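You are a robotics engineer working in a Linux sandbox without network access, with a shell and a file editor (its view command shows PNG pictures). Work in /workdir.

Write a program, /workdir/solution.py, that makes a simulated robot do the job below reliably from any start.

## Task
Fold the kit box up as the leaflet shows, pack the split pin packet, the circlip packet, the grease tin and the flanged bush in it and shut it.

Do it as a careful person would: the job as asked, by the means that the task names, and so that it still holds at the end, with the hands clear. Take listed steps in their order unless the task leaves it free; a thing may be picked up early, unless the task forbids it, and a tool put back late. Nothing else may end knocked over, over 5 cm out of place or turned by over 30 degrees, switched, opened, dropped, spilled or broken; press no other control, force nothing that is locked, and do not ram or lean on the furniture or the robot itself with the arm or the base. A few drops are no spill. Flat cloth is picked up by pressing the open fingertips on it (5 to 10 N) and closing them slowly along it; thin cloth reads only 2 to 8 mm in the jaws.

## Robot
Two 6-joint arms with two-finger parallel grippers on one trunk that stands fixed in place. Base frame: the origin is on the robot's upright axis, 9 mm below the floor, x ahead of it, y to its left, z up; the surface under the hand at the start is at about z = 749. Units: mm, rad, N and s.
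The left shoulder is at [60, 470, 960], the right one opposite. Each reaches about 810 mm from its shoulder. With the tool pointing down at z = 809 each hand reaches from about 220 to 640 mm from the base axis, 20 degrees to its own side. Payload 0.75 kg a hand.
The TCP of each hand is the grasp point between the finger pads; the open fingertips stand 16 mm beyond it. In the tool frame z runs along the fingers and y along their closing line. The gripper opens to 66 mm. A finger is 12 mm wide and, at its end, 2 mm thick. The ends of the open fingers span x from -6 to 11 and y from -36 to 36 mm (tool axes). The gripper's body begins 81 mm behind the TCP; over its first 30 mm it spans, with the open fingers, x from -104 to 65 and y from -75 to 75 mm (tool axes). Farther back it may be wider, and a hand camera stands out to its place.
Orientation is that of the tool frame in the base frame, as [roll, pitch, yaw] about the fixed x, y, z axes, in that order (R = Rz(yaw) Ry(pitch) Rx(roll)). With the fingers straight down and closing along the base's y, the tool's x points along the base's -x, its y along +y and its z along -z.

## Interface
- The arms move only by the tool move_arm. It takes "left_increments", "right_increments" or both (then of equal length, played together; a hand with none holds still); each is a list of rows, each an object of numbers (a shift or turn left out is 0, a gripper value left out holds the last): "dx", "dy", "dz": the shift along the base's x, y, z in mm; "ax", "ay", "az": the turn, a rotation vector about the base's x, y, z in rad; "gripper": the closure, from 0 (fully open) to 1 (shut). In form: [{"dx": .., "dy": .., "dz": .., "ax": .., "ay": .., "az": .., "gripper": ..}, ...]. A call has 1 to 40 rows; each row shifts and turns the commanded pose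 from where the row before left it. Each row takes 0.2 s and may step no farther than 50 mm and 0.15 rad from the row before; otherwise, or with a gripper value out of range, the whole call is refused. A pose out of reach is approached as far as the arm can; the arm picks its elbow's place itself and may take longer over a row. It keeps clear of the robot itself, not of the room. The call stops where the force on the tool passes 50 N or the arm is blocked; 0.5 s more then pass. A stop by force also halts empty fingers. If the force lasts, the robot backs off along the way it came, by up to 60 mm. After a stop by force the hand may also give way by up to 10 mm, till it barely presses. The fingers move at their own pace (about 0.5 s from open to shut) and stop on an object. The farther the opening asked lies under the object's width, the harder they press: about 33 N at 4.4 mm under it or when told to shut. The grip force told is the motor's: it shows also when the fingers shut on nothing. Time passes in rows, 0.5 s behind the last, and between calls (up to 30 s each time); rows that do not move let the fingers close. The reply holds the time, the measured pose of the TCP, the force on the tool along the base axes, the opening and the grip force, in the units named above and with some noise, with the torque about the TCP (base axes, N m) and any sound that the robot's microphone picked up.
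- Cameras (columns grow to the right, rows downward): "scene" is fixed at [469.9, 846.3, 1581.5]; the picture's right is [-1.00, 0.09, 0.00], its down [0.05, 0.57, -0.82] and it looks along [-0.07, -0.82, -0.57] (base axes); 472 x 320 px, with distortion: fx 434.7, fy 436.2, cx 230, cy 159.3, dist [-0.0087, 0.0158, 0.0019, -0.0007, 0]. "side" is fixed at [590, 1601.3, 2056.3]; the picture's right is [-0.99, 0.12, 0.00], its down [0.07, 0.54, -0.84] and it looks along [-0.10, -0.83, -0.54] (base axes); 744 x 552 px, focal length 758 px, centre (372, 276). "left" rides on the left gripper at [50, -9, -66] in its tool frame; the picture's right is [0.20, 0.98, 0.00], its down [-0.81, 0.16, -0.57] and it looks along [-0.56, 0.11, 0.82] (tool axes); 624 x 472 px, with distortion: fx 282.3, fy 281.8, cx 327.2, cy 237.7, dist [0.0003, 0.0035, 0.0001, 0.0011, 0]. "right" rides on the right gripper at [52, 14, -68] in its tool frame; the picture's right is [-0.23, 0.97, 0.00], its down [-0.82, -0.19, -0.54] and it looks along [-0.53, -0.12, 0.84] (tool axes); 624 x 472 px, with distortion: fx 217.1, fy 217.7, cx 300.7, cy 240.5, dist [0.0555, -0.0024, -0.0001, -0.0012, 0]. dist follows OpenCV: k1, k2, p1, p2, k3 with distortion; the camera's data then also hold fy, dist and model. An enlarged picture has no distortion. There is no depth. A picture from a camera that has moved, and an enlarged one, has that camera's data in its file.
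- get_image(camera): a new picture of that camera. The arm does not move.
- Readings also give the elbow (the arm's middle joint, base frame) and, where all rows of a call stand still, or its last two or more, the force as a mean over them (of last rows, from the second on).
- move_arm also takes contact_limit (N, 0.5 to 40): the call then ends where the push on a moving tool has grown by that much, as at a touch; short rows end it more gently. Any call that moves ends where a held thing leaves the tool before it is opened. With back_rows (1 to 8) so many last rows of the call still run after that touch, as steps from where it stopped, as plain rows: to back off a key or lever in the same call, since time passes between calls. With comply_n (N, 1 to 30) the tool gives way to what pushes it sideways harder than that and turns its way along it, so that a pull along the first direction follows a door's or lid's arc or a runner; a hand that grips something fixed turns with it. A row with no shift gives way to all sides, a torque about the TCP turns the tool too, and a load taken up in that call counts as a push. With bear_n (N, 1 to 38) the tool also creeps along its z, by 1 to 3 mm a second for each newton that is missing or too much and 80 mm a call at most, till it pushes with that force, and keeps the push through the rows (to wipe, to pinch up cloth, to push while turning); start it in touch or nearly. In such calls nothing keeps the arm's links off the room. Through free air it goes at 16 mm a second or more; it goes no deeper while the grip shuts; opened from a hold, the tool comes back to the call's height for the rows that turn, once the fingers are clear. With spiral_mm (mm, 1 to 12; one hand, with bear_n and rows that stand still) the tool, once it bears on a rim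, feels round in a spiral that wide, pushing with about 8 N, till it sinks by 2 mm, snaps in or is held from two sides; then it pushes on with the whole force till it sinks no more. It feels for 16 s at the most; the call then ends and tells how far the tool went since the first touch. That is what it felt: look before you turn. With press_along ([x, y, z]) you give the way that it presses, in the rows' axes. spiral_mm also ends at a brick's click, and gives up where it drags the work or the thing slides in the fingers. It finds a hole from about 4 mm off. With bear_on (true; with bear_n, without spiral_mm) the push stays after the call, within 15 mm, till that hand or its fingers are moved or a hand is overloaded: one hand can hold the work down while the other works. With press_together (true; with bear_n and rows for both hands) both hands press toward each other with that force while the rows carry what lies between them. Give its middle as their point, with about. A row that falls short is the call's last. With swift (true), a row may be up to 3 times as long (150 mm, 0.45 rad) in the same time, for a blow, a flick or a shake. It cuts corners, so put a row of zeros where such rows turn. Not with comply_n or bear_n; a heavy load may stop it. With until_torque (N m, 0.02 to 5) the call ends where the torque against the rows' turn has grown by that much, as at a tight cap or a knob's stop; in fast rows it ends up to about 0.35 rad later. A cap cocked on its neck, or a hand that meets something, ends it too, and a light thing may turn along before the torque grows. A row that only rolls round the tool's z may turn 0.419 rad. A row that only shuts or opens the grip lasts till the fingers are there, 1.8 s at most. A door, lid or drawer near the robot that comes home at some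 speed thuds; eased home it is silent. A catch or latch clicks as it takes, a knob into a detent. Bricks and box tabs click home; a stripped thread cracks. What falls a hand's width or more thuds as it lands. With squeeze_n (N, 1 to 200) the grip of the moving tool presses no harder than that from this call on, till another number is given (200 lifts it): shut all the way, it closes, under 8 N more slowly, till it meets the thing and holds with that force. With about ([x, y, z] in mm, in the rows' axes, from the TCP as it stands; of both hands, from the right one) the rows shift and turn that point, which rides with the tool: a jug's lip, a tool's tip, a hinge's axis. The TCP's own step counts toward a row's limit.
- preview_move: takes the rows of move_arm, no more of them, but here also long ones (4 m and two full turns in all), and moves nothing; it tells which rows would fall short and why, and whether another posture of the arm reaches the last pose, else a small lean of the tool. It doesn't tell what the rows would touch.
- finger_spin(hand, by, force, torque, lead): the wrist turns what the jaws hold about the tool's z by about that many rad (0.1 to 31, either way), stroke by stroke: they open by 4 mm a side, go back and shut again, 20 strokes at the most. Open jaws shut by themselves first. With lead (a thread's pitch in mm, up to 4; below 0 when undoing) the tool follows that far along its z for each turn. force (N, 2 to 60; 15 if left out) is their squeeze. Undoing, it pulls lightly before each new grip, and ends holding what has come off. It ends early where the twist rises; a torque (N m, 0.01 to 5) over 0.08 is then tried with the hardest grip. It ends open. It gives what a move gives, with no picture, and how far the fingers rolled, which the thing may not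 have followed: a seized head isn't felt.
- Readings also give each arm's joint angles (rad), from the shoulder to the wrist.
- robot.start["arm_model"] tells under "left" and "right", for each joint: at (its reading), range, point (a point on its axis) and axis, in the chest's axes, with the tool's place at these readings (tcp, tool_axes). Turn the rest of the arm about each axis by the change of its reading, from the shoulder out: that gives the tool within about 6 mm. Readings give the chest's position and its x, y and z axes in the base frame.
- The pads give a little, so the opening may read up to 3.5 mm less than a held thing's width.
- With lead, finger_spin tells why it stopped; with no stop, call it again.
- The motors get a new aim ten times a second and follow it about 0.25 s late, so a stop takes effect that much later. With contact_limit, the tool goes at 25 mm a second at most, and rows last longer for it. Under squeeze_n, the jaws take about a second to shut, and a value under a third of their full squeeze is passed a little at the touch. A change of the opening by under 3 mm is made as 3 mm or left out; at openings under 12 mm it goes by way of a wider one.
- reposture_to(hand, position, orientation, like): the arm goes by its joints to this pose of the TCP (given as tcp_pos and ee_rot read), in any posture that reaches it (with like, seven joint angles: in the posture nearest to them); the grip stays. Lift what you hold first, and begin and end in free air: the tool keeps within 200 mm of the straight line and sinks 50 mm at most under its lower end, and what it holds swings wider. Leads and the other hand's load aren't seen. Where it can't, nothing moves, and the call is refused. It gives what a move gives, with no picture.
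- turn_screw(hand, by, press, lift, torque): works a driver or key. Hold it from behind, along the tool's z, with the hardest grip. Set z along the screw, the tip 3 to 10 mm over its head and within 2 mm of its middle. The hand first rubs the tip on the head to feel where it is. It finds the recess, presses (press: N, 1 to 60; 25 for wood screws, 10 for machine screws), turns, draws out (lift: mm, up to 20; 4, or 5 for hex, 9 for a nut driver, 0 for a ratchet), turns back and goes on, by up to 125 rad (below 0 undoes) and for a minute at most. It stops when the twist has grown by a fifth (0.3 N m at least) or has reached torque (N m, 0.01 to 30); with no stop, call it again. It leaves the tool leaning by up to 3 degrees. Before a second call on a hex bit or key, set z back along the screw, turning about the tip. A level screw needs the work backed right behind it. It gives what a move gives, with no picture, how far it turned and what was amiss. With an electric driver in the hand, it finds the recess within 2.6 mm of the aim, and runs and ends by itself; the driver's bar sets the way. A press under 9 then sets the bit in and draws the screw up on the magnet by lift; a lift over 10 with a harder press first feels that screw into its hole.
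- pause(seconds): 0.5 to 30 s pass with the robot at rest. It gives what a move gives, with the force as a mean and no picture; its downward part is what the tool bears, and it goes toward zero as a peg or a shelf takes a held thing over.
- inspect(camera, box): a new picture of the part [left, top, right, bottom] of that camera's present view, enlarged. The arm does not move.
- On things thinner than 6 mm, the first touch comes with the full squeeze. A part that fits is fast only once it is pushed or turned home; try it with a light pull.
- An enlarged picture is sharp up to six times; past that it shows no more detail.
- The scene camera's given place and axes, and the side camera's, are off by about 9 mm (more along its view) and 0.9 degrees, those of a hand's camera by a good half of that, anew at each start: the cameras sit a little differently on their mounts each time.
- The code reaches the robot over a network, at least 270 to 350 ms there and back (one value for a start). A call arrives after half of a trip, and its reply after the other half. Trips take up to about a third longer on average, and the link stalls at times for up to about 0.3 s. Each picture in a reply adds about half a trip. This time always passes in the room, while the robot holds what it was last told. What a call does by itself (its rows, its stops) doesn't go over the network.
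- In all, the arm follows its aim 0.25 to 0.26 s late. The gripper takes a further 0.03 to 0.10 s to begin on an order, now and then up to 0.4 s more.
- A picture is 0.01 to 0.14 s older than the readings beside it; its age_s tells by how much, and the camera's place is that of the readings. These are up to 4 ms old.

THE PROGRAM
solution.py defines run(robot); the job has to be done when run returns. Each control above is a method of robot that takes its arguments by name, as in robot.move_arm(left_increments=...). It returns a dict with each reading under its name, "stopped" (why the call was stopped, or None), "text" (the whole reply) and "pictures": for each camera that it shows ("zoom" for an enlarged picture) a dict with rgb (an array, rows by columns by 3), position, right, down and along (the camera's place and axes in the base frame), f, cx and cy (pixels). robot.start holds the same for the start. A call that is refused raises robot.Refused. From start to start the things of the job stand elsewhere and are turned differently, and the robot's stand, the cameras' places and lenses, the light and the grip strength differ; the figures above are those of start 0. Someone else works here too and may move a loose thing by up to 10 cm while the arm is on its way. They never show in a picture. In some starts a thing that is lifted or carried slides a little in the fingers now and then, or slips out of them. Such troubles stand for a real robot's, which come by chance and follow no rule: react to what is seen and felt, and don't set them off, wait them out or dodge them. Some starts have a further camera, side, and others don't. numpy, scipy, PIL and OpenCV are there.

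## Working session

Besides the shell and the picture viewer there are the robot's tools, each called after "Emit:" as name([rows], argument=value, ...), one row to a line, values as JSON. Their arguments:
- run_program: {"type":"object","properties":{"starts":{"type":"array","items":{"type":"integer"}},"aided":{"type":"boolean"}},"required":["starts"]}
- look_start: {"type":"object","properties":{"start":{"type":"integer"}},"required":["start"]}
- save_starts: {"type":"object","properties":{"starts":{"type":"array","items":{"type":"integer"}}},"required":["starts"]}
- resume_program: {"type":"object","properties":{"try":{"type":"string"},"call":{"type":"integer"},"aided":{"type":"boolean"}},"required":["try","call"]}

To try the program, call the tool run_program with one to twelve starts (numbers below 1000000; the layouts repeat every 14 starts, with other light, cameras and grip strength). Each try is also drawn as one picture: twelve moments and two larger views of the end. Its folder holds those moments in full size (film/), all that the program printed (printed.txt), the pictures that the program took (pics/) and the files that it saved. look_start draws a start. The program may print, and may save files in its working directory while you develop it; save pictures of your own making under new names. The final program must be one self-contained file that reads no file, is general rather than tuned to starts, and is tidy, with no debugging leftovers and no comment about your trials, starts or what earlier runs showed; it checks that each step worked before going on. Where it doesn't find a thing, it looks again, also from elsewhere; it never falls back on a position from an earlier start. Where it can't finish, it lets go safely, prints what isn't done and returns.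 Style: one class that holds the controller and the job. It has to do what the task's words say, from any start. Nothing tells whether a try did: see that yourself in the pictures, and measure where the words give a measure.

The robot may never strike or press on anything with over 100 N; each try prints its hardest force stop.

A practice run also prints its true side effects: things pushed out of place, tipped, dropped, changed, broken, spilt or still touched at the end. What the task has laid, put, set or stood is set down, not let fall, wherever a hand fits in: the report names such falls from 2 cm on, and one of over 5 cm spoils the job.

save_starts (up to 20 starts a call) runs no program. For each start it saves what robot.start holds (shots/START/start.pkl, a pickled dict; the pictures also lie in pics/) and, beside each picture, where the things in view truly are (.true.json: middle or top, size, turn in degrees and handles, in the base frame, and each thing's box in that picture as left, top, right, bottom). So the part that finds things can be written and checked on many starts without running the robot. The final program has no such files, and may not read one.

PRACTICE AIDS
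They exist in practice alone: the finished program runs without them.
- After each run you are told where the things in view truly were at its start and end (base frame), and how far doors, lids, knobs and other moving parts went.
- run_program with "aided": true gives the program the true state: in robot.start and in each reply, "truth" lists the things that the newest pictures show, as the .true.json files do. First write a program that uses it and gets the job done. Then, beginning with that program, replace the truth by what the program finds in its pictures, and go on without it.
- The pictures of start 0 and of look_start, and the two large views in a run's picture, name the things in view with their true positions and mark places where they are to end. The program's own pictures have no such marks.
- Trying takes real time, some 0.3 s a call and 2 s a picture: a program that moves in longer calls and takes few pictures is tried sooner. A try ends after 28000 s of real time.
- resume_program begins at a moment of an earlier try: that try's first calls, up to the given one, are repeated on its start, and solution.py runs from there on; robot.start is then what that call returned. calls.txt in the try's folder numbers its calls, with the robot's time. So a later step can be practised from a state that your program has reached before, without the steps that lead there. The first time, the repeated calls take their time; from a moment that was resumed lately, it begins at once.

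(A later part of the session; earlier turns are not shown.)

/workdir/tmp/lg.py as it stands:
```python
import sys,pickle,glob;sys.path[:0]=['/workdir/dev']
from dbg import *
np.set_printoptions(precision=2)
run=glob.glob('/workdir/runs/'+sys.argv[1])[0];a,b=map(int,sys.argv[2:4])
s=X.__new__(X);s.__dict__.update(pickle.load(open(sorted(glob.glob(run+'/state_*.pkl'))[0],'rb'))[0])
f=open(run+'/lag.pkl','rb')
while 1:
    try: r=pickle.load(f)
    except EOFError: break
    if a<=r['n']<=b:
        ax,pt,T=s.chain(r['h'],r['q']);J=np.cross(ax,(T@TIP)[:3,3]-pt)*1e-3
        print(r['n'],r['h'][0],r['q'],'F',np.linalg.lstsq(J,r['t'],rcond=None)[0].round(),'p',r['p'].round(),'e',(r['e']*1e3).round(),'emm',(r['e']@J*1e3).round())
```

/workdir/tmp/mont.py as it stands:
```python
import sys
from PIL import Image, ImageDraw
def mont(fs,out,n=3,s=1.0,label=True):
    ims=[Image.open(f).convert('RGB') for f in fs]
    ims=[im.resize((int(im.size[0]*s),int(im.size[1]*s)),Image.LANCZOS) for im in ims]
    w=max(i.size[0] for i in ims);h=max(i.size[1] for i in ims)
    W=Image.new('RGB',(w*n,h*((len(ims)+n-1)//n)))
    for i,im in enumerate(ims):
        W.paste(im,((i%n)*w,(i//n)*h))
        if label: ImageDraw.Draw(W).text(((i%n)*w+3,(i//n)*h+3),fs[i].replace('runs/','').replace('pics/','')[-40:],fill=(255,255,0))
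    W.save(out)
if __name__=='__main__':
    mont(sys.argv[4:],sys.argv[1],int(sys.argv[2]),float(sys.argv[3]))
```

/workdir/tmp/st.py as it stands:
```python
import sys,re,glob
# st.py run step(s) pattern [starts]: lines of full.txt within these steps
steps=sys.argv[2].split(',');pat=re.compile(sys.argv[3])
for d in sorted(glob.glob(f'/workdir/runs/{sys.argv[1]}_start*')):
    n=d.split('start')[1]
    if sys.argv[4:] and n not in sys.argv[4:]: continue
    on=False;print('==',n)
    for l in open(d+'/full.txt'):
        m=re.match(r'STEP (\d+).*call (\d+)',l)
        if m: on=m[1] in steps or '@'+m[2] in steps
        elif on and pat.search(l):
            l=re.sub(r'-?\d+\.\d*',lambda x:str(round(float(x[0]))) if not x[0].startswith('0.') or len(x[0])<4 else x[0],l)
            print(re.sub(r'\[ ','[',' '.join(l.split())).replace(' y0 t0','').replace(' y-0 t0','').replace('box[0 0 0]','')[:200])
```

```bash
cd /workdir; python3 tmp/st.py 078 6,@376,@313,@347,@303,@319 'top:|choose l \(-\d+, \d+, \d+, -?\d+, -?\d+\)|look' 141 143 146 149 151 | awk '/^choose/{c=$0;next} {if(c)print c;c="";print}' | cut -c1-130; python3 tmp/st.py 078 @365,@407,@419,@510,@573 'front:|hook:|ridge|stopped' 143 146 151 | sed 's/| r \[[2-5]. [0-9]* [0-9] *\] .*//'
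```

```text
== 141
[367] top: box[0 9 0] inner=12 top=70 | l [-87 -112 62] e[0 3 6] F[1 -7 -1] w30 g2 | r [28 -135 21] e[3 7 -3] F[-1 0 24] w63 g0
[376] look 0.62: box[0 1 0] inner=1 top=34
[393] look 0.59: 
choose l (-85, 40, 10, -20, 0) card 11
[408] look 0.53 BAD Lfe 79/101 BAD Rfe 80/100: 
[414] look 0.57 BAD Lfe 79/101 BAD Rfe 94/101:  top=67
[427] look 0.54 BAD top 35/70 BAD Rs 82/89: box[1 -1 0]
[444] look 0.52 BAD Rfe 105/90 BAD top 61/82 BAD inner 89/97: box[1 0 0] y1 t0
== 143
[304] top: box[-1 1 0] inner=12 top=86 | l [-82 -109 62] e[-3 5 7] F[1 -5 1] w31 g1 | r [25 -137 22] e[0 4 -2] F[1 1 28] w64 g0
[313] look 0.60:  inner=1 top=42
choose l (-85, 45, 10, -20, 0) card 10
[327] look 0.55 BAD Lfe 78/102 BAD inner 0/8 BAD Rfe 77/102 BAD top 97/87: box[-1 0 0]
[332] look 0.58 BAD Lfe 78/117 BAD Rs 75/87 BAD Rfe 78/116: box[-1 0 0]
[338] look 0.60 BAD Lfe 78/118 BAD Rfe 78/117: box[-1 0 0]
[351] look 0.58: box[-1 0 0] Lfe=79 Ls=82 Rfe=80 Rs=81 front=47 inner=2 top=55
== 146
[319] look 0.68: box[0 -1 0]
[338] top: box[0 2 0] y-1 t0 top=90 | l [-87 -103 60] e[-5 9 6] F[-1 -6 1] w30 g2 | r [26 -137 22] e[1 4 -2] F[2 -1 26] w64 g0
[347] look 0.59: box[1 0 0] inner=-0 top=39
choose l (-85, 40, 10, -30, -15) card 11
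[363] look 0.67 BAD Lfe 78/103 BAD Rfe 79/108:  Rs=80
[368] look 0.64 BAD Rs 72/84 BAD Lfe 78/114 BAD Rfe 79/120: 
[373] look 0.59 BAD Rs 71/84 BAD Lfe 77/106 BAD Rfe 79/120:  Lfe=106 Rfe=120 front=83
[379] look 0.63 BAD Lfe 78/102 BAD Rfe 79/115: box[1 0 0] Lfe=102 Ls=87 Rfe=115 front=81 top=87
[393] look 0.50 BAD inner 8/2 BAD top 88/55: box[1 1 0] y1 t0 Lfe=79 Ls=81 Rfe=80 Rs=81 front=47 inner=2 top=55
== 149
[294] top: box[-2 10 0] inner=12 top=70 | l [-84 -114 61] e[-1 1 4] F[0 -5 1] w31 g1 | r [0 -134 22] e[0 7 -2] F[1 0 27] w64 g0
[303] look 0.56:  inner=1 top=35
choose l (-85, 40, 10, -20, 0) limits 11
[316] look 0.53 BAD Lfe 79/99 BAD inner 0/7 BAD top 72/66 BAD Rfe 80/99: box[0 -1 0]
[322] look 0.58 BAD Lfe 79/99 BAD Rfe 81/100: box[0 1 0] top=68
[334] look 0.61 BAD top 35/73: box[-1 0 0]
[351] look 0.57 BAD top 63/95: 
== 151
[289] look 0.74: 
[310] top: box[1 6 0] y-1 t0 inner=12 top=73 | l [-83 -110 54] e[-1 2 0] F[1 -9 -3] w31 g2 | r [27 -140 23] e[2 1 -1] F[1 0 24] w6
[319] look 0.59: box[-1 0 0] inner=1 top=36
[333] look 0.69: 
[345] look 0.61: 
[355] look 0.61: 
[367] look 0.65: 
choose l (-85, 45, 10, -10, 0) thing 0
[380] look 0.59 BAD Lfe 80/107 BAD Rfe 78/103: box[0 1 0]
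[386] look 0.64 BAD Lfe 81/108 BAD Rfe 88/103: box[0 1 0] top=64
[400] look 0.61 BAD inner -0/13 BAD Rfe 88/80 BAD top 67/48 BAD Lfe 89/80:  Lfe=80 Ls=81 Rfe=80 front=52 inner=13 top=48
== 143
[390] front: box[-1 0 0] Lfe=85 Ls=78 Rfe=85 Rs=78 front=72 top=62 | l [-87 -55 86] e[-2 2 2 ] F[1 -5 3] w66 g0 
[391] front: box[-1 0 0] Lfe=110 Ls=82 Rfe=110 Rs=82 front=93 top=67 | l [-87 -34 84] e[-2 -1 2] F[1 -8 11] w65 g0 
[396] front:  Lfe=103 Rfe=104 front=87 top=77 | l [-85 -40 84] e[-1 -1 1] F[-1 3 7] w65 g0 
[411] hook: box[0 2 0] Lfe=90 Ls=90 Rfe=90 Rs=90 front=90 inner=55 top=96 | r [58 -60 17 ] e[1 -3 2] F[0 -1 8] w35 g2
[413] hook: box[2 10 0] y-4 t0 inner=110 top=70 | r [54 -64 17] e[-2 2 5] F[4 4 12] w11 g33
[422] ridge: box[0 -1 0] inner=100 top=81 | l [-63 -51 52 ] e[0 -2 -1] F[0 2 13] w0 g0 | r [57 -69 15 ] e[-3 0 2] F[0 0 4] w9 g7
[424] ridge: box[0 -1 1] y0 t1 inner=87 top=92 | l [-64 -52 50] e[0 -2 -2] F[-1 4 20] w0 g0 | r [60 -69 13] e[0 0 0] F[2 2 -1] w14 g0
== 146
[431] front:  Lfe=84 Ls=78 Rfe=85 Rs=78 front=71 top=62 | l [-80 -56 86] e[-1 2 2] F[-1 -6 2] w66 g0 
[432] front:  Lfe=110 Ls=81 Rfe=110 Rs=81 front=93 top=67 | l [-80 -34 83] e[0 0 0 ] F[-3 -6 10] w65 g0 
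[437] front: box[1 0 0] Lfe=101 Rfe=101 front=85 top=75 | l [-80 -40 83] e[0 0 0] F[1 3 5] w65 g0 
[451] hook: box[-5 3 0] Lfe=90 Ls=90 Rfe=90 Rs=90 front=89 inner=52 top=97 | r [54 -57 16] e[-1 -1 1] F[2 -1 6] w36 g3
[453] hook: box[-5 9 0] inner=110 top=70 | r [55 -62 16 ] e[0 5 4] F[-1 1 5] w10 g29
[462] ridge:  | l [-61 -54 49 ] e[1 -2 -1] F[-1 2 12] w0 g9 | r [61 -69 15] e[1 1 3] F[-3 1 5] w8 g22
[464] ridge: box[0 0 1] inner=108 top=72 | l [-61 -54 49] e[1 -3 -1] F[1 6 20] w0 g8 | r [61 -70 15 ] e[1 1 2] F[-3 1 6] w8 g22
[466] ridge: box[1 -1 3] y-0 t3 inner=87 top=92 | l [-61 -56 46] e[1 -5 -3] F[2 6 28] w0 g9 | r [65 -72 12] e[5 -1 -1] F[-1 1 -2] w14 g0
== 151
[439] front:  y-1 t0 Lfe=84 Ls=77 Rfe=84 Rs=78 front=70 top=62 | l [-86 -53 90] e[-1 2 4] F[0 -6 3] w66 g0 
[440] front:  y-1 t0 Lfe=108 Ls=80 Rfe=107 Rs=81 front=90 inner=15 | l [-85 -34 86 ] e[0 1 2] F[1 -1 9] w64 g0 
[445] front: box[1 0 0] Lfe=103 Rfe=101 front=85 top=67 | l [-84 -38 86] e[0 0 2] F[-1 3 6] w64 g0 
[462] hook: box[-1 1 0] y-1 t0 Lfe=90 Ls=90 Rfe=91 Rs=90 front=90 inner=53 top=96 | r [56 -61 18] e[-1 -4 3] F[0 -2 10] w36 g6
[464] hook: box[-1 1 0] inner=64 top=94 | r [56 -63 18] e[0 3 5] F[9 8 23] w28 g22
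[473] ridge:  | l [-65 -52 48] e[0 -3 -3] F[2 -4 15] w0 g0 | r [57 -65 17] e[0 0 4] F[3 2 10] w20 g7
[475] ridge:  | l [-66 -52 48] e[0 -3 -3] F[0 4 22] w0 g0 | r [57 -66 17] e[0 0 4] F[3 2 19] w21 g7
[477] ridge:  | l [-66 -52 48] e[0 -3 -3] F[0 5 32] w0 g0 | r [56 -66 16] e[-1 0 4 ] F[3 2 25] w21 g8
[479] ridge:  | l [-66 -52 48] e[0 -3 -3] F[1 -2 14] w0 g0 | r [56 -66 16] e[-1 0 4] F[4 4 16] w20 g21
[482] ridge:  | l [-66 -52 48] e[0 -3 -3] F[0 2 33] w0 g0 | r [56 -65 15] e[-1 0 3] F[4 3 9] w21 g6
[523] front: box[1 -2 0] Lfe=88 Rfe=88 front=63 top=57 | l [-84 -55 86] e[1 1 1] F[1 -5 3] w66 g0 
[524] front: box[1 -2 0] Lfe=99 Rfe=99 front=72 | l [-83 -46 86] e[2 -3 -4] F[2 -5 7] w65 g0 
[529] front: box[0 -1 0] Lfe=110 Ls=83 Rfe=110 Rs=83 front=81 | l [-84 -36 84] e[2 -3 -6] F[2 -5 6] w65 g0 
lock the front wall: a move was stopped in row 18 (right hand): the force on the tool passed its limit at 53 N
[585] front: box[0 -2 0] Lfe=89 Rfe=89 front=64 | l [-81 -54 82 ] e[-2 0 -1] F[1 -6 2] w66 g0 
[586] front: box[0 -2 0] Lfe=102 Rfe=103 front=74 | l [-81 -44 82] e[-1 -3 -5] F[2 -7 7] w65 g0 
[591] front: box[0 -1 0] Lfe=109 Ls=83 Rfe=110 Rs=83 front=79 | l [-81 -38 81] e[-1 -3 -6 ] F[3 -6 7] w65 g0 
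lock the front wall: a move was stopped in row 19 (right hand): the force on the tool passed its limit at 57 N
```

```bash
cd /workdir; python3 tmp/st.py 078 @419 'look|review|choose r \(-?1' 151 | tail -7; python3 tmp/lg.py 078_start151 461 467 | cut -c1-200;  python3 tmp/st.py 078 7 'ridge' 141 147 149 152 153 | cut -c1-150
```

```text
[444] look 0.64 BAD Lfe 81/108 BAD inner 24/15 BAD Rfe 80/107 BAD top 56/62: box[1 0 0]
[449] look 0.62 BAD Lfe 81/103 BAD inner 6/15 BAD Rfe 80/101 BAD top 77/67: box[1 0 0] y-1 t0
[455] look 0.56 BAD Lfe 80/103 BAD inner 8/16 BAD top 77/68 BAD Rfe 80/102: box[0 1 0] y-1 t0
choose r (-1, 55, -10, -8) limits 10
[469] look 0.55 BAD inner 115/78 BAD top 70/86 BAD Rs 82/89:  front=89 inner=78 top=86
[492] look 0.51 BAD inner 115/46 BAD Rfe 90/80 BAD Lfe 90/81 BAD top 21/55: box[0 -1 0] Lfe=81 Ls=81 Rfe=80 Rs=81 front=52 inner=46 top=55
[510] review BAD inner 78/46 BAD top 23/55 BAD Lfe 89/81 BAD Rfe 90/80: box[1 -2 0]
461 r [ 0.81  0.36  1.97  0.35  0.89 -2.75] F [ 2.  2. -1.] p [0. 0. 0.] e [ -5.  16. -13.   2.  13.  -4.] emm [ 1. -0. -3.]
462 r [ 0.8   0.49  2.    0.41  0.73 -2.86] F [-0.  2. 10.] p [ 0.  0. -3.] e [ 11. -19. -20.  -4.  15.  -0.] emm [ 3. 10. 11.]
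463 l [-0.85  0.83  1.2  -1.16  0.55 -0.23] F [ 4. -4. -2.] p [0. 0. 0.] e [ -4.  16.  -8.  15.  -8. -14.] emm [-0. -1. -8.]
464 r [ 0.81  0.5   1.98  0.39  0.75 -2.85] F [ -6. -11.  23.] p [ 0.  0. -1.] e [ -5. -28.   3. -22.  24. -25.] emm [ 2. -3. 10.]
465 r [ 0.88  0.54  1.88  0.19  0.87 -2.59] F [-4. -6. 17.] p [ 0.  0. -1.] e [ -4. -23.   0.   4.  18. -39.] emm [1. 1. 9.]
466 r [ 0.88  0.54  1.88  0.19  0.87 -2.59] F [-1. -5. 11.] p [ 0.  0. -1.] e [ -4. -21.  -1.   3.  19. -31.] emm [1. 1. 9.]
== 141
[430] ridge: box[1 -1 1] | l [-63 -51 51] e[0 -1 0] F[0 -2 12] w0 g24 | r [57 -69 15] e[-1 -1 2] F[2 1 -2] w8 g20
[432] ridge: box[1 -1 0] inner=105 top=76 | l [-62 -52 50] e[0 -1 -1] F[0 4 20] w0 g23 | r [57 -69 13] e[0 -2 1] F[-3 -1 3] w8 g20
[434] ridge: box[1 -1 0] inner=100 top=81 | l [-62 -52 50 ] e[0 -2 -1] F[1 2 26] w0 g23 | r [58 -70 13] e[0 -2 0] F[-2 0 8] w9 g20
[436] ridge: box[2 -1 0] inner=97 | l [-62 -51 50] e[1 -1 -2] F[0 -2 14] w0 g23 | r [61 -68 9] e[3 -1 -4] F[0 0 -2] w14 g0
== 147
[341] ridge: box[0 -1 0] inner=106 top=74 | l [-47 -53 50] e[-1 -1 0] F[-3 -4 14] w0 g0 | r [55 -68 16] e[-2 2 3] F[-2 2 -3] w9 g8
[343] ridge: box[0 -1 0] inner=100 top=80 | l [-47 -53 49] e[-1 -1 0] F[3 4 18] w0 g0 | r [55 -68 15] e[-2 2 3] F[-2 2 10] w9 g8
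[345] ridge: box[0 -1 2] y0 t1 inner=90 top=90 | l [-47 -54 48] e[-2 -2 -1] F[0 0 27] w0 g0 | r [60 -71 13] e[3 0 0] F[0 0 0] w14 g0
== 149
[339] ridge: box[-1 0 0] y-1 t0 | l [-66 -51 53] e[-1 -2 -1] F[0 -2 14] w0 g0 | r [58 -69 12] e[-1 0 0] F[1 1 2] w8 g22
[341] ridge: box[-1 0 0] y-1 t0 inner=100 top=80 | l [-66 -50 53] e[-1 -1 -2] F[1 -1 22] w0 g0 | r [58 -69 12] e[-1 0 -1] F[-1 -1 13] w9 g21
[343] ridge: box[-1 0 0] y-1 t0 inner=84 top=95 | l [-66 -51 51 ] e[-1 -2 -3] F[1 1 31] w0 g0 | r [62 -68 7 ] e[4 0 -6] F[0 1 -1] w14 g0
== 152
[327] ridge: box[1 1 0] | l [-52 -50 55] e[-2 -1 0] F[0 -5 14] w0 g0 | r [71 -68 16] e[-5 0 3] F[1 2 9] w8 g24
[329] ridge: box[1 1 0] inner=116 top=63 | l [-52 -51 54] e[-2 -1 0] F[0 4 20] w0 g0 | r [71 -68 16] e[-5 0 3] F[-2 1 13] w8 g24
[331] ridge: box[1 -2 0] y1 t0 inner=90 top=91 | l [-50 -53 51 ] e[2 -1 -2] F[2 3 19] w0 g0 | r [73 -69 12] e[-3 0 0 ] F[-2 -1 16] w9 g7
[333] ridge: box[1 -3 0] y2 t0 inner=86 top=95 | l [-50 -54 50] e[0 0 0] F[-1 7 26] w0 g0 | r [78 -68 7] e[2 0 -5] F[1 0 0] w14 g0
== 153
[449] ridge: box[0 5 0] y-1 t0 inner=107 top=73 | l [-65 -50 52] e[1 -1 2] F[0 -1 12] w0 g0 | r [69 -65 13] e[-2 0 1] F[0 0 1] w9 g8
[451] ridge: box[0 5 1] y0 t1 inner=94 top=85 | l [-66 -51 51] e[0 -2 1] F[0 -1 20] w0 g0 | r [70 -65 12] e[-1 0 -1] F[2 0 0] w14 g0
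```

```bash
cd /workdir; ls runs/078_start141 | grep -v -e ^log_ -e ^state_ -e ^v[0-9]; sed -n '421,431p' runs/078_start141/calls.txt | cut -c1-260; cat tmp/lg.py; for n in 141 143 146 147 149 151 152 153; do echo $n $(grep -h -E 'prised|pinched|grip:' runs/078_start$n/full.txt | grep -o 'g[0-9]*$' | head -40 | tr '\n' ' '); done
```

```text
calls.txt
film
film.png
full.txt
lag.pkl
pics
printed.txt
solution.py
421 893.3 s move_arm
422 896.2 s move_arm
423 897.6 s move_arm
424 897.9 s inspect
425 898.4 s inspect
426 898.9 s get_image
427 899.3 s get_image
428 910.4 s move_arm
429 913.8 s move_arm
430 915.7 s move_arm
431 917.1 s move_arm
import sys,pickle,glob;sys.path[:0]=['/workdir/dev']
from dbg import *
np.set_printoptions(precision=2)
run=glob.glob('/workdir/runs/'+sys.argv[1])[0];a,b=map(int,sys.argv[2:4])
s=X.__new__(X);s.__dict__.update(pickle.load(open(sorted(glob.glob(run+'/state_*.pkl'))[0],'rb'))[0])
f=open(run+'/lag.pkl','rb')
while 1:
    try: r=pickle.load(f)
    except EOFError: break
    if a<=r['n']<=b:
        ax,pt,T=s.chain(r['h'],r['q']);J=np.cross(ax,(T@TIP)[:3,3]-pt)*1e-3
        print(r['n'],r['h'][0],r['q'],'F',np.linalg.lstsq(J,r['t'],rcond=None)[0].round(),'p',r['p'].round(),'e',(r['e']*1e3).round(),'emm',(r['e']@J*1e3).round())
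141 g9 g8 g30 g9 g0 g12 g2 g30 g9 g6 g30 g9 g11 g7 g30 g11 g7 g30 g11 g11 g7 g6 g24 g23
143 g10 g6 g33 g9 g6 g33 g9 g9 g6 g33 g9 g7 g33 g9 g5 g34 g10 g10 g8 g8
146 g12 g8 g31 g9 g8 g31 g10 g9 g31 g12 g12 g8 g31 g11 g6 g31 g10 g12 g7 g4
147 g10 g6 g30 g11 g7 g30 g9 g11 g7 g30 g10 g7 g30 g11 g8 g29 g10 g11 g6 g7
149 g9 g0 g9 g6 g29 g10 g6 g29 g10 g11 g6 g30 g10 g6 g29 g10 g7 g29 g12 g5 g6
151 g10 g6 g22 g10 g6 g22 g10
152 g10 g5 g33 g9 g6 g33 g9 g9 g6 g33 g9 g7 g32 g8 g6 g33 g10 g8 g7
153 g11 g8 g29 g11 g6 g29 g0 g0 g10 g11 g8 g29 g9 g6 g28 g10 g8 g29 g10 g11 g7 g5
```

```bash
cd /workdir; grep -h SOUND runs/078_start*/full.txt | tr '\n' ';' | cut -c1-600; echo; python3 tmp/st.py 078 @637,@729,@668,@596,@708 '.' 141 143 146 147 153 | grep -v -e MARK -e '^choose r (-\?1, 0)' | awk '/^==/{n=0} n++<19' | cut -c1-170
```

```text
  SOUND 434 heard: click, click;  SOUND 422 heard: click, click;  SOUND 465 heard: click, click;  SOUND 343 heard: click, click;  SOUND 341 heard: click, click;  SOUND 331 heard: click, click;  SOUND 450 heard: click, click;

== 141
choose r (0, 0) 18
choose l ((-55, -63, 53), 40, 20, 90) 18
choose r (75, 30, 10, 0) 18
[650] lid:  Lbe=89 lid=21 | r [74 68 158] e[-1 -2 1] F[-3 1 1] w0 g24
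[651] lid:  lid=51 | r [75 -12 120] e[0 -2 1] F[0 2 2] w0 g23
[657] look 0.49: box[1 0 0] Rbe=90 flap=40
choose l (-40, 45, 30) 18
[663] took: box[1 0 0] flap=52 lid=53 | l [-40 -42 145] e[0 -2 -2] F[0 0 2] w50 g0
[665] took: box[1 0 0] | l [-40 -42 145 ] e[0 -2 -2] F[1 0 2] w50 g0
[669] look 0.50: 
[674] stop:  back=90 | r [-37 85 0 ] e[3 1 0] F[6 0 26] w65 g0
[678] look 0.50: box[1 -1 0]
[680] tuck: box[1 -1 0] back=85 flap=67 lid=66 | l [-40 -42 122] e[0 0 1 ] F[1 -1 3] w50 g0
[681] tuck: box[1 -1 0] flap=84 lid=70 | l [-41 -40 108] e[-1 0 0] F[0 -7 3] w50 g0
[682] tuck: box[1 -1 0] flap=50 lid=60 | l [-51 -35 97] e[-11 3 0] F[0 -4 2] w50 g0
[683] tuck: box[1 -1 0] back=87 lid=64 | l [-53 -37 87] e[-13 4 1 ] F[0 0 1] w50 g0
[684] tuck: box[1 -1 0] back=90 lid=68 | l [-52 -39 74 ] e[-12 4 2] F[0 1 1] w50 g1
[686] tuck: box[0 -1 0] y1 t0 lid=65 | l [-52 -52 82] e[-4 1 1 ] F[0 5 -1] w50 g1
== 143
choose r (0, 0) 18
choose l ((-55, -63, 53), 45, 30, -90) 18
choose r (75, 30, 10, 0) 18
[747] lid: box[0 -1 0] lid=25 | r [73 70 157] e[-2 0 0] F[2 0 1] w0 g0
[748] lid: box[0 -1 0] lid=50 | r [73 -7 119] e[-2 3 1] F[3 1 1] w0 g0
[754] look 0.45 BAD Rw 79/102: box[0 -1 0] flap=38
choose l (-40, 45, 30) 18
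[759] took: box[0 -1 0] Rbe=90 flap=53 lid=52 | l [-39 -40 149] e[1 -1 -2] F[0 0 3] w50 g0
[761] took: box[0 -1 0] | l [-40 -40 148] e[0 -1 -3] F[1 0 2] w50 g0
[765] look 0.58 BAD Rw 79/102: 
[769] stop:  Lbe=90 back=90 | r [-39 87 0] e[1 2 0] F[7 -1 21] w65 g0
[773] look 0.58 BAD Rbe 82/90: box[0 -1 0]
[775] tuck: box[0 -1 0] back=84 flap=67 lid=68 | l [-41 -42 122] e[-1 1 1 ] F[0 -2 4] w50 g0
[776] tuck:  flap=87 lid=72 | l [-41 -40 107 ] e[-1 1 0] F[1 -7 3] w50 g1
[777] tuck:  flap=101 lid=75 | l [-41 -37 97] e[-1 1 0] F[1 -8 3] w50 g1
[778] tuck: box[0 1 0] back=86 flap=97 lid=79 | l [-41 -40 85] e[-1 1 -1] F[-1 -4 3] w50 g1
[779] tuck: box[0 2 0] flap=92 lid=84 | l [-41 -43 73] e[-1 1 1] F[0 -3 4] w50 g0
[781] tuck: box[0 2 0] | l [-46 -54 81 ] e[1 -1 0] F[1 4 -2] w50 g0
== 146
choose r (0, 0) 18
choose l ((-55, -63, 53), 40, 10, 90) platform 12
choose r (75, 30, 10, 0) 18
[680] lid: box[6 2 0] y-1 t0 Lbe=89 lid=16 | r [75 70 157] e[0 0 0] F[-4 3 0] w0 g24
[681] lid: box[6 2 0] y-1 t0 lid=51 | r [78 -8 120] e[3 2 2] F[-1 1 3] w0 g24
[687] look 0.54: box[0 -1 0] Rbe=90
choose l (-60, 40, 10) platform 16
[692] took: box[0 -1 0] flap=51 | l [-61 -38 143] e[-1 1 -1] F[-1 1 2] w50 g0
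[694] took: box[0 -1 0] lid=53 | l [-61 -39 141] e[-1 -1 -3] F[-2 -2 2] w50 g0
[698] look 0.52: box[-1 -1 0] y1 t0
[703] stop: box[-1 -1 0] y1 t0 back=90 | r [-58 84 1] e[2 -1 0] F[4 -2 27] w65 g0
[707] look 0.49: box[-1 0 0]
[709] tuck: box[-1 1 0] y-1 t0 back=87 flap=63 lid=62 | l [-62 -40 122] e[-2 1 3] F[1 -1 3] w50 g0
[710] tuck: box[-1 1 0] y-1 t0 flap=82 lid=66 | l [-63 -38 107] e[-3 1 2] F[0 -7 3] w50 g0
[711] tuck: box[-1 0 0] y-1 t0 flap=97 lid=70 | l [-64 -36 95] e[-4 1 0] F[-2 -9 2] w50 g1
[712] tuck: box[-1 0 0] y-1 t0 flap=99 lid=72 | l [-68 -37 85 ] e[-8 2 1] F[1 -3 2] w50 g0
[713] tuck: box[-1 0 0] y-1 t0 lid=78 | l [-68 -39 70] e[-8 4 0 ] F[0 -2 2] w50 g1
[715] tuck: box[-1 0 0] y-1 t0 flap=92 | l [-63 -52 84] e[0 -1 2] F[4 4 -2] w50 g0
== 147
move to [338 -236] -130 [-4, (2, 13)]
choose r (('side', -1), -40, 1, 0) 18
[601] carried: box[-22 35 0] y-6 t0 | r [-127 7 29] e[0 -3 0] F[5 -1 0] w2 g18
[606] look 0.62: box[-1 0 0]
choose r (0, 0) 18
choose l ((-55, -63, 53), 40, 0, 90) limits 14
choose r (75, 30, 10, 0) 18
[620] lid: box[-1 0 0] Lbe=89 lid=26 | r [74 68 158] e[-1 -2 1 ] F[-3 2 0] w0 g0
[621] lid: box[-1 0 0] flap=-24 lid=49 | r [74 -6 120] e[-1 4 2] F[0 3 4] w0 g0
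[627] look 0.41 BAD flap 61/-5 BAD lid 39/50 BAD Lw 94/103:  flap=-5
choose l (-60, 45, 0) thing 13
[633] took:  Rbe=90 flap=11 lid=51 | l [-60 -22 162 ] e[0 0 0] F[4 7 1] w50 g0
[635] took:  | l [-60 -22 162] e[0 0 0] F[4 6 0] w50 g0
[639] look 0.37 BAD flap 36/11 BAD Lw 93/103 BAD lid 40/51: box[-1 0 0]
[645] stop: box[-1 0 0] back=90 | r [-58 84 0] e[2 0 0] F[5 -2 25] w65 g0
[649] look 0.40 BAD back 97/90 BAD flap 40/11 BAD lid 42/51: 
[651] tuck:  lid=67 | l [-63 -40 124] e[-3 3 4] F[3 5 0] w50 g0
[652] tuck:  flap=6 lid=72 | l [-68 -36 111] e[-8 5 3] F[-1 -3 2] w50 g0
== 153
choose r (0, 0) 18
choose l ((-65, -63, 53), 40, 0, -90) limits 13
choose r (75, 30, 10, 0) 18
[720] lid: box[1 1 0] Lbe=90 lid=10 | r [74 69 157] e[-2 -1 0] F[-2 4 1] w0 g0
[721] lid: box[2 0 0] lid=52 | r [74 -10 119] e[-1 0 0] F[0 1 3] w0 g0
[727] look 0.42 BAD Rw 109/103:  Rbe=90 flap=38
choose l (-60, 45, 10) limits 14
[733] took:  flap=46 | l [-61 -43 145] e[-1 0 0] F[1 2 2] w50 g0
[735] took:  | l [-61 -43 145 ] e[-1 0 0 ] F[0 1 2] w50 g0
[739] look 0.46 BAD Rw 109/103: box[-1 0 0]
[744] stop: box[-1 0 0] back=90 | r [-59 84 1] e[1 0 0] F[4 -3 25] w66 g0
[748] look 0.41: box[1 1 0]
[750] tuck: box[0 4 0] y-1 t0 flap=66 lid=59 | l [-61 -41 124] e[-1 2 4] F[1 0 3] w50 g0
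[751] tuck: box[0 4 0] y-1 t0 flap=83 lid=62 | l [-61 -38 112] e[-1 3 4] F[0 -4 3] w50 g0
[752] tuck: box[0 4 0] y-1 t0 flap=95 lid=65 | l [-61 -36 100] e[-1 2 4] F[0 -7 3] w50 g1
[753] tuck: box[0 4 0] y-1 t0 flap=98 lid=70 | l [-64 -37 88] e[-4 4 2] F[2 -3 2] w50 g1
[754] tuck: box[0 4 0] y-1 t0 lid=74 | l [-67 -39 74 ] e[-7 5 2] F[1 -1 2] w50 g0
[756] tuck: box[1 -2 0] y2 t0 flap=56 lid=65 | l [-66 -51 84] e[-4 3 2 ] F[3 4 -2] w50 g0
```

```bash
cd /workdir; python3 tmp/st.py 078 @637,@729,@668,@708 '.' 141 143 146 153 | grep -v -e MARK -e '^choose' | awk '/^==/{n=0;print} n++>14' | cut -c1-170; ls runs/078_start1{41,43,46,47,53}/v*_c.png | head -30; python3 tmp/mont.py tmp/m.png 3 1 $(ls runs/078_start141/v*_c.png | head -2) $(ls runs/078_start146/v*_c.png | head -2) $(ls runs/078_start153/v*_c.png | head -2); python3 -c "
import cv2;a=cv2.imread('/workdir/tmp/m.png');print(a.shape);cv2.imwrite('/workdir/tmp/m.png',cv2.resize(a,None,fx=1300/a.shape[1],fy=1300/a.shape[1],interpolation=cv2.INTER_AREA))"
```

```text
== 141
[696] look 0.47 BAD back 96/68 BAD lid 80/46 BAD flap 97/49: box[0 -1 0] Rbe=88 back=68 lid=46
[702] shut: box[3 25 0] y10 t0 flap=98 lid=58 | r [21 -48 56] e[1 0 2] F[2 -2 13] w0 g4
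[708] look 0.45 BAD flap 7/56 BAD lid 86/36:  flap=56 lid=36
[716] lid:  lid=42 | r [76 67 157] e[0 -4 0] F[-4 1 1] w0 g4
[717] lid:  lid=58 | r [76 -13 119] e[1 -3 0] F[0 0 2] w0 g4
[723] look 0.47 BAD Rw 118/99 BAD Rbe 73/89: box[-1 -1 0] Rbe=89 flap=50
[728] took: box[-1 -1 0] flap=62 lid=62 | l [-60 -49 123] e[0 -1 -2] F[0 0 2] w50 g0
[730] took: box[-1 -1 0] | l [-60 -49 123] e[0 -2 -2] F[0 1 2] w50 g0
[734] look 0.47: box[0 -1 0]
[739] stop: box[0 -1 0] back=86 | r [-58 85 0 ] e[2 1 0] F[3 -1 24] w65 g0
[743] look 0.44 BAD Lw 76/102: box[1 0 0]
[745] tuck: box[1 0 0] flap=72 | l [-60 -43 121 ] e[0 0 0] F[-1 -5 2] w50 g0
[746] tuck: box[1 0 0] flap=86 lid=65 | l [-60 -40 108] e[0 1 1] F[0 -5 2] w50 g1
[747] tuck: box[1 0 0] flap=56 lid=61 | l [-74 -32 97 ] e[-14 6 0] F[-2 -4 1] w50 g0
[748] tuck: box[1 0 0] lid=63 | l [-74 -34 87] e[-14 7 2] F[1 1 2] w50 g0
[749] tuck: box[1 0 0] back=90 lid=67 | l [-73 -38 72] e[-13 6 0] F[1 1 2] w50 g0
[751] tuck: box[1 -1 0] lid=64 | l [-62 -52 84] e[-2 3 1] F[2 5 -2] w50 g1
[760] look 0.37 BAD Lw 76/102 BAD lid 60/46 BAD Rbe 74/88 BAD flap 98/55:  back=69 lid=46
[764] shut: box[1 0 0] y-1 t0 Lbe=86 Rbe=86 back=49 | r [21 -48 52] e[1 0 -2] F[0 1 0] w0 g5
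[770] look 0.45 BAD flap 9/56 BAD lid 93/37 BAD Lw 76/102: box[-1 0 0] lid=37
== 143
[791] look 0.50 BAD Rbe 82/89 BAD Rw 79/102: box[0 -1 0]
[795] shut: box[0 -1 0] flap=88 lid=92 | r [21 -49 54] e[1 -1 0] F[-1 -1 3] w0 g0
[801] look 0.56 BAD flap 65/87 BAD Rw 79/102: box[0 1 0]
== 146
[725] look 0.47 BAD back 102/69 BAD lid 79/48 BAD flap 97/56:  Rbe=88 back=69 flap=56 lid=48
[731] shut: box[0 17 0] y4 t0 flap=72 lid=59 | r [21 -50 60] e[1 -2 6] F[5 -5 23] w0 g0
[737] look 0.38 BAD flap -0/57 BAD lid 96/44: box[1 0 0] flap=57 lid=44
== 153
[765] look 0.44 BADPOSE [-17 0] 0 BAD lid 79/41 BAD Rw 109/103 BAD flap 97/56: box[16 0 0] y-1 t0 Lbe=86 back=50 lid=41
[769] shut: box[17 0 0] y-1 t0 | r [22 -48 51] e[2 0 -3] F[-2 1 1] w0 g5
[775] look 0.40 BAD flap -0/56 BAD lid 65/41 BAD Rw 109/103 BAD back 31/50: box[0 1 0]
runs/078_start141/v679_c.png
runs/078_start141/v685_c.png
runs/078_start141/v744_c.png
runs/078_start141/v750_c.png
runs/078_start143/v774_c.png
runs/078_start143/v780_c.png
runs/078_start146/v708_c.png
runs/078_start146/v714_c.png
runs/078_start146/v776_c.png
runs/078_start146/v841_c.png
runs/078_start146/v905_c.png
runs/078_start146/v911_c.png
runs/078_start147/v650_c.png
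runs/078_start147/v656_c.png
runs/078_start153/v749_c.png
runs/078_start153/v755_c.png
runs/078_start153/v823_c.png
runs/078_start153/v829_c.png
runs/078_start153/v886_c.png
runs/078_start153/v892_c.png
runs/078_start153/v952_c.png
runs/078_start153/v958_c.png
(638, 1416, 3)
```

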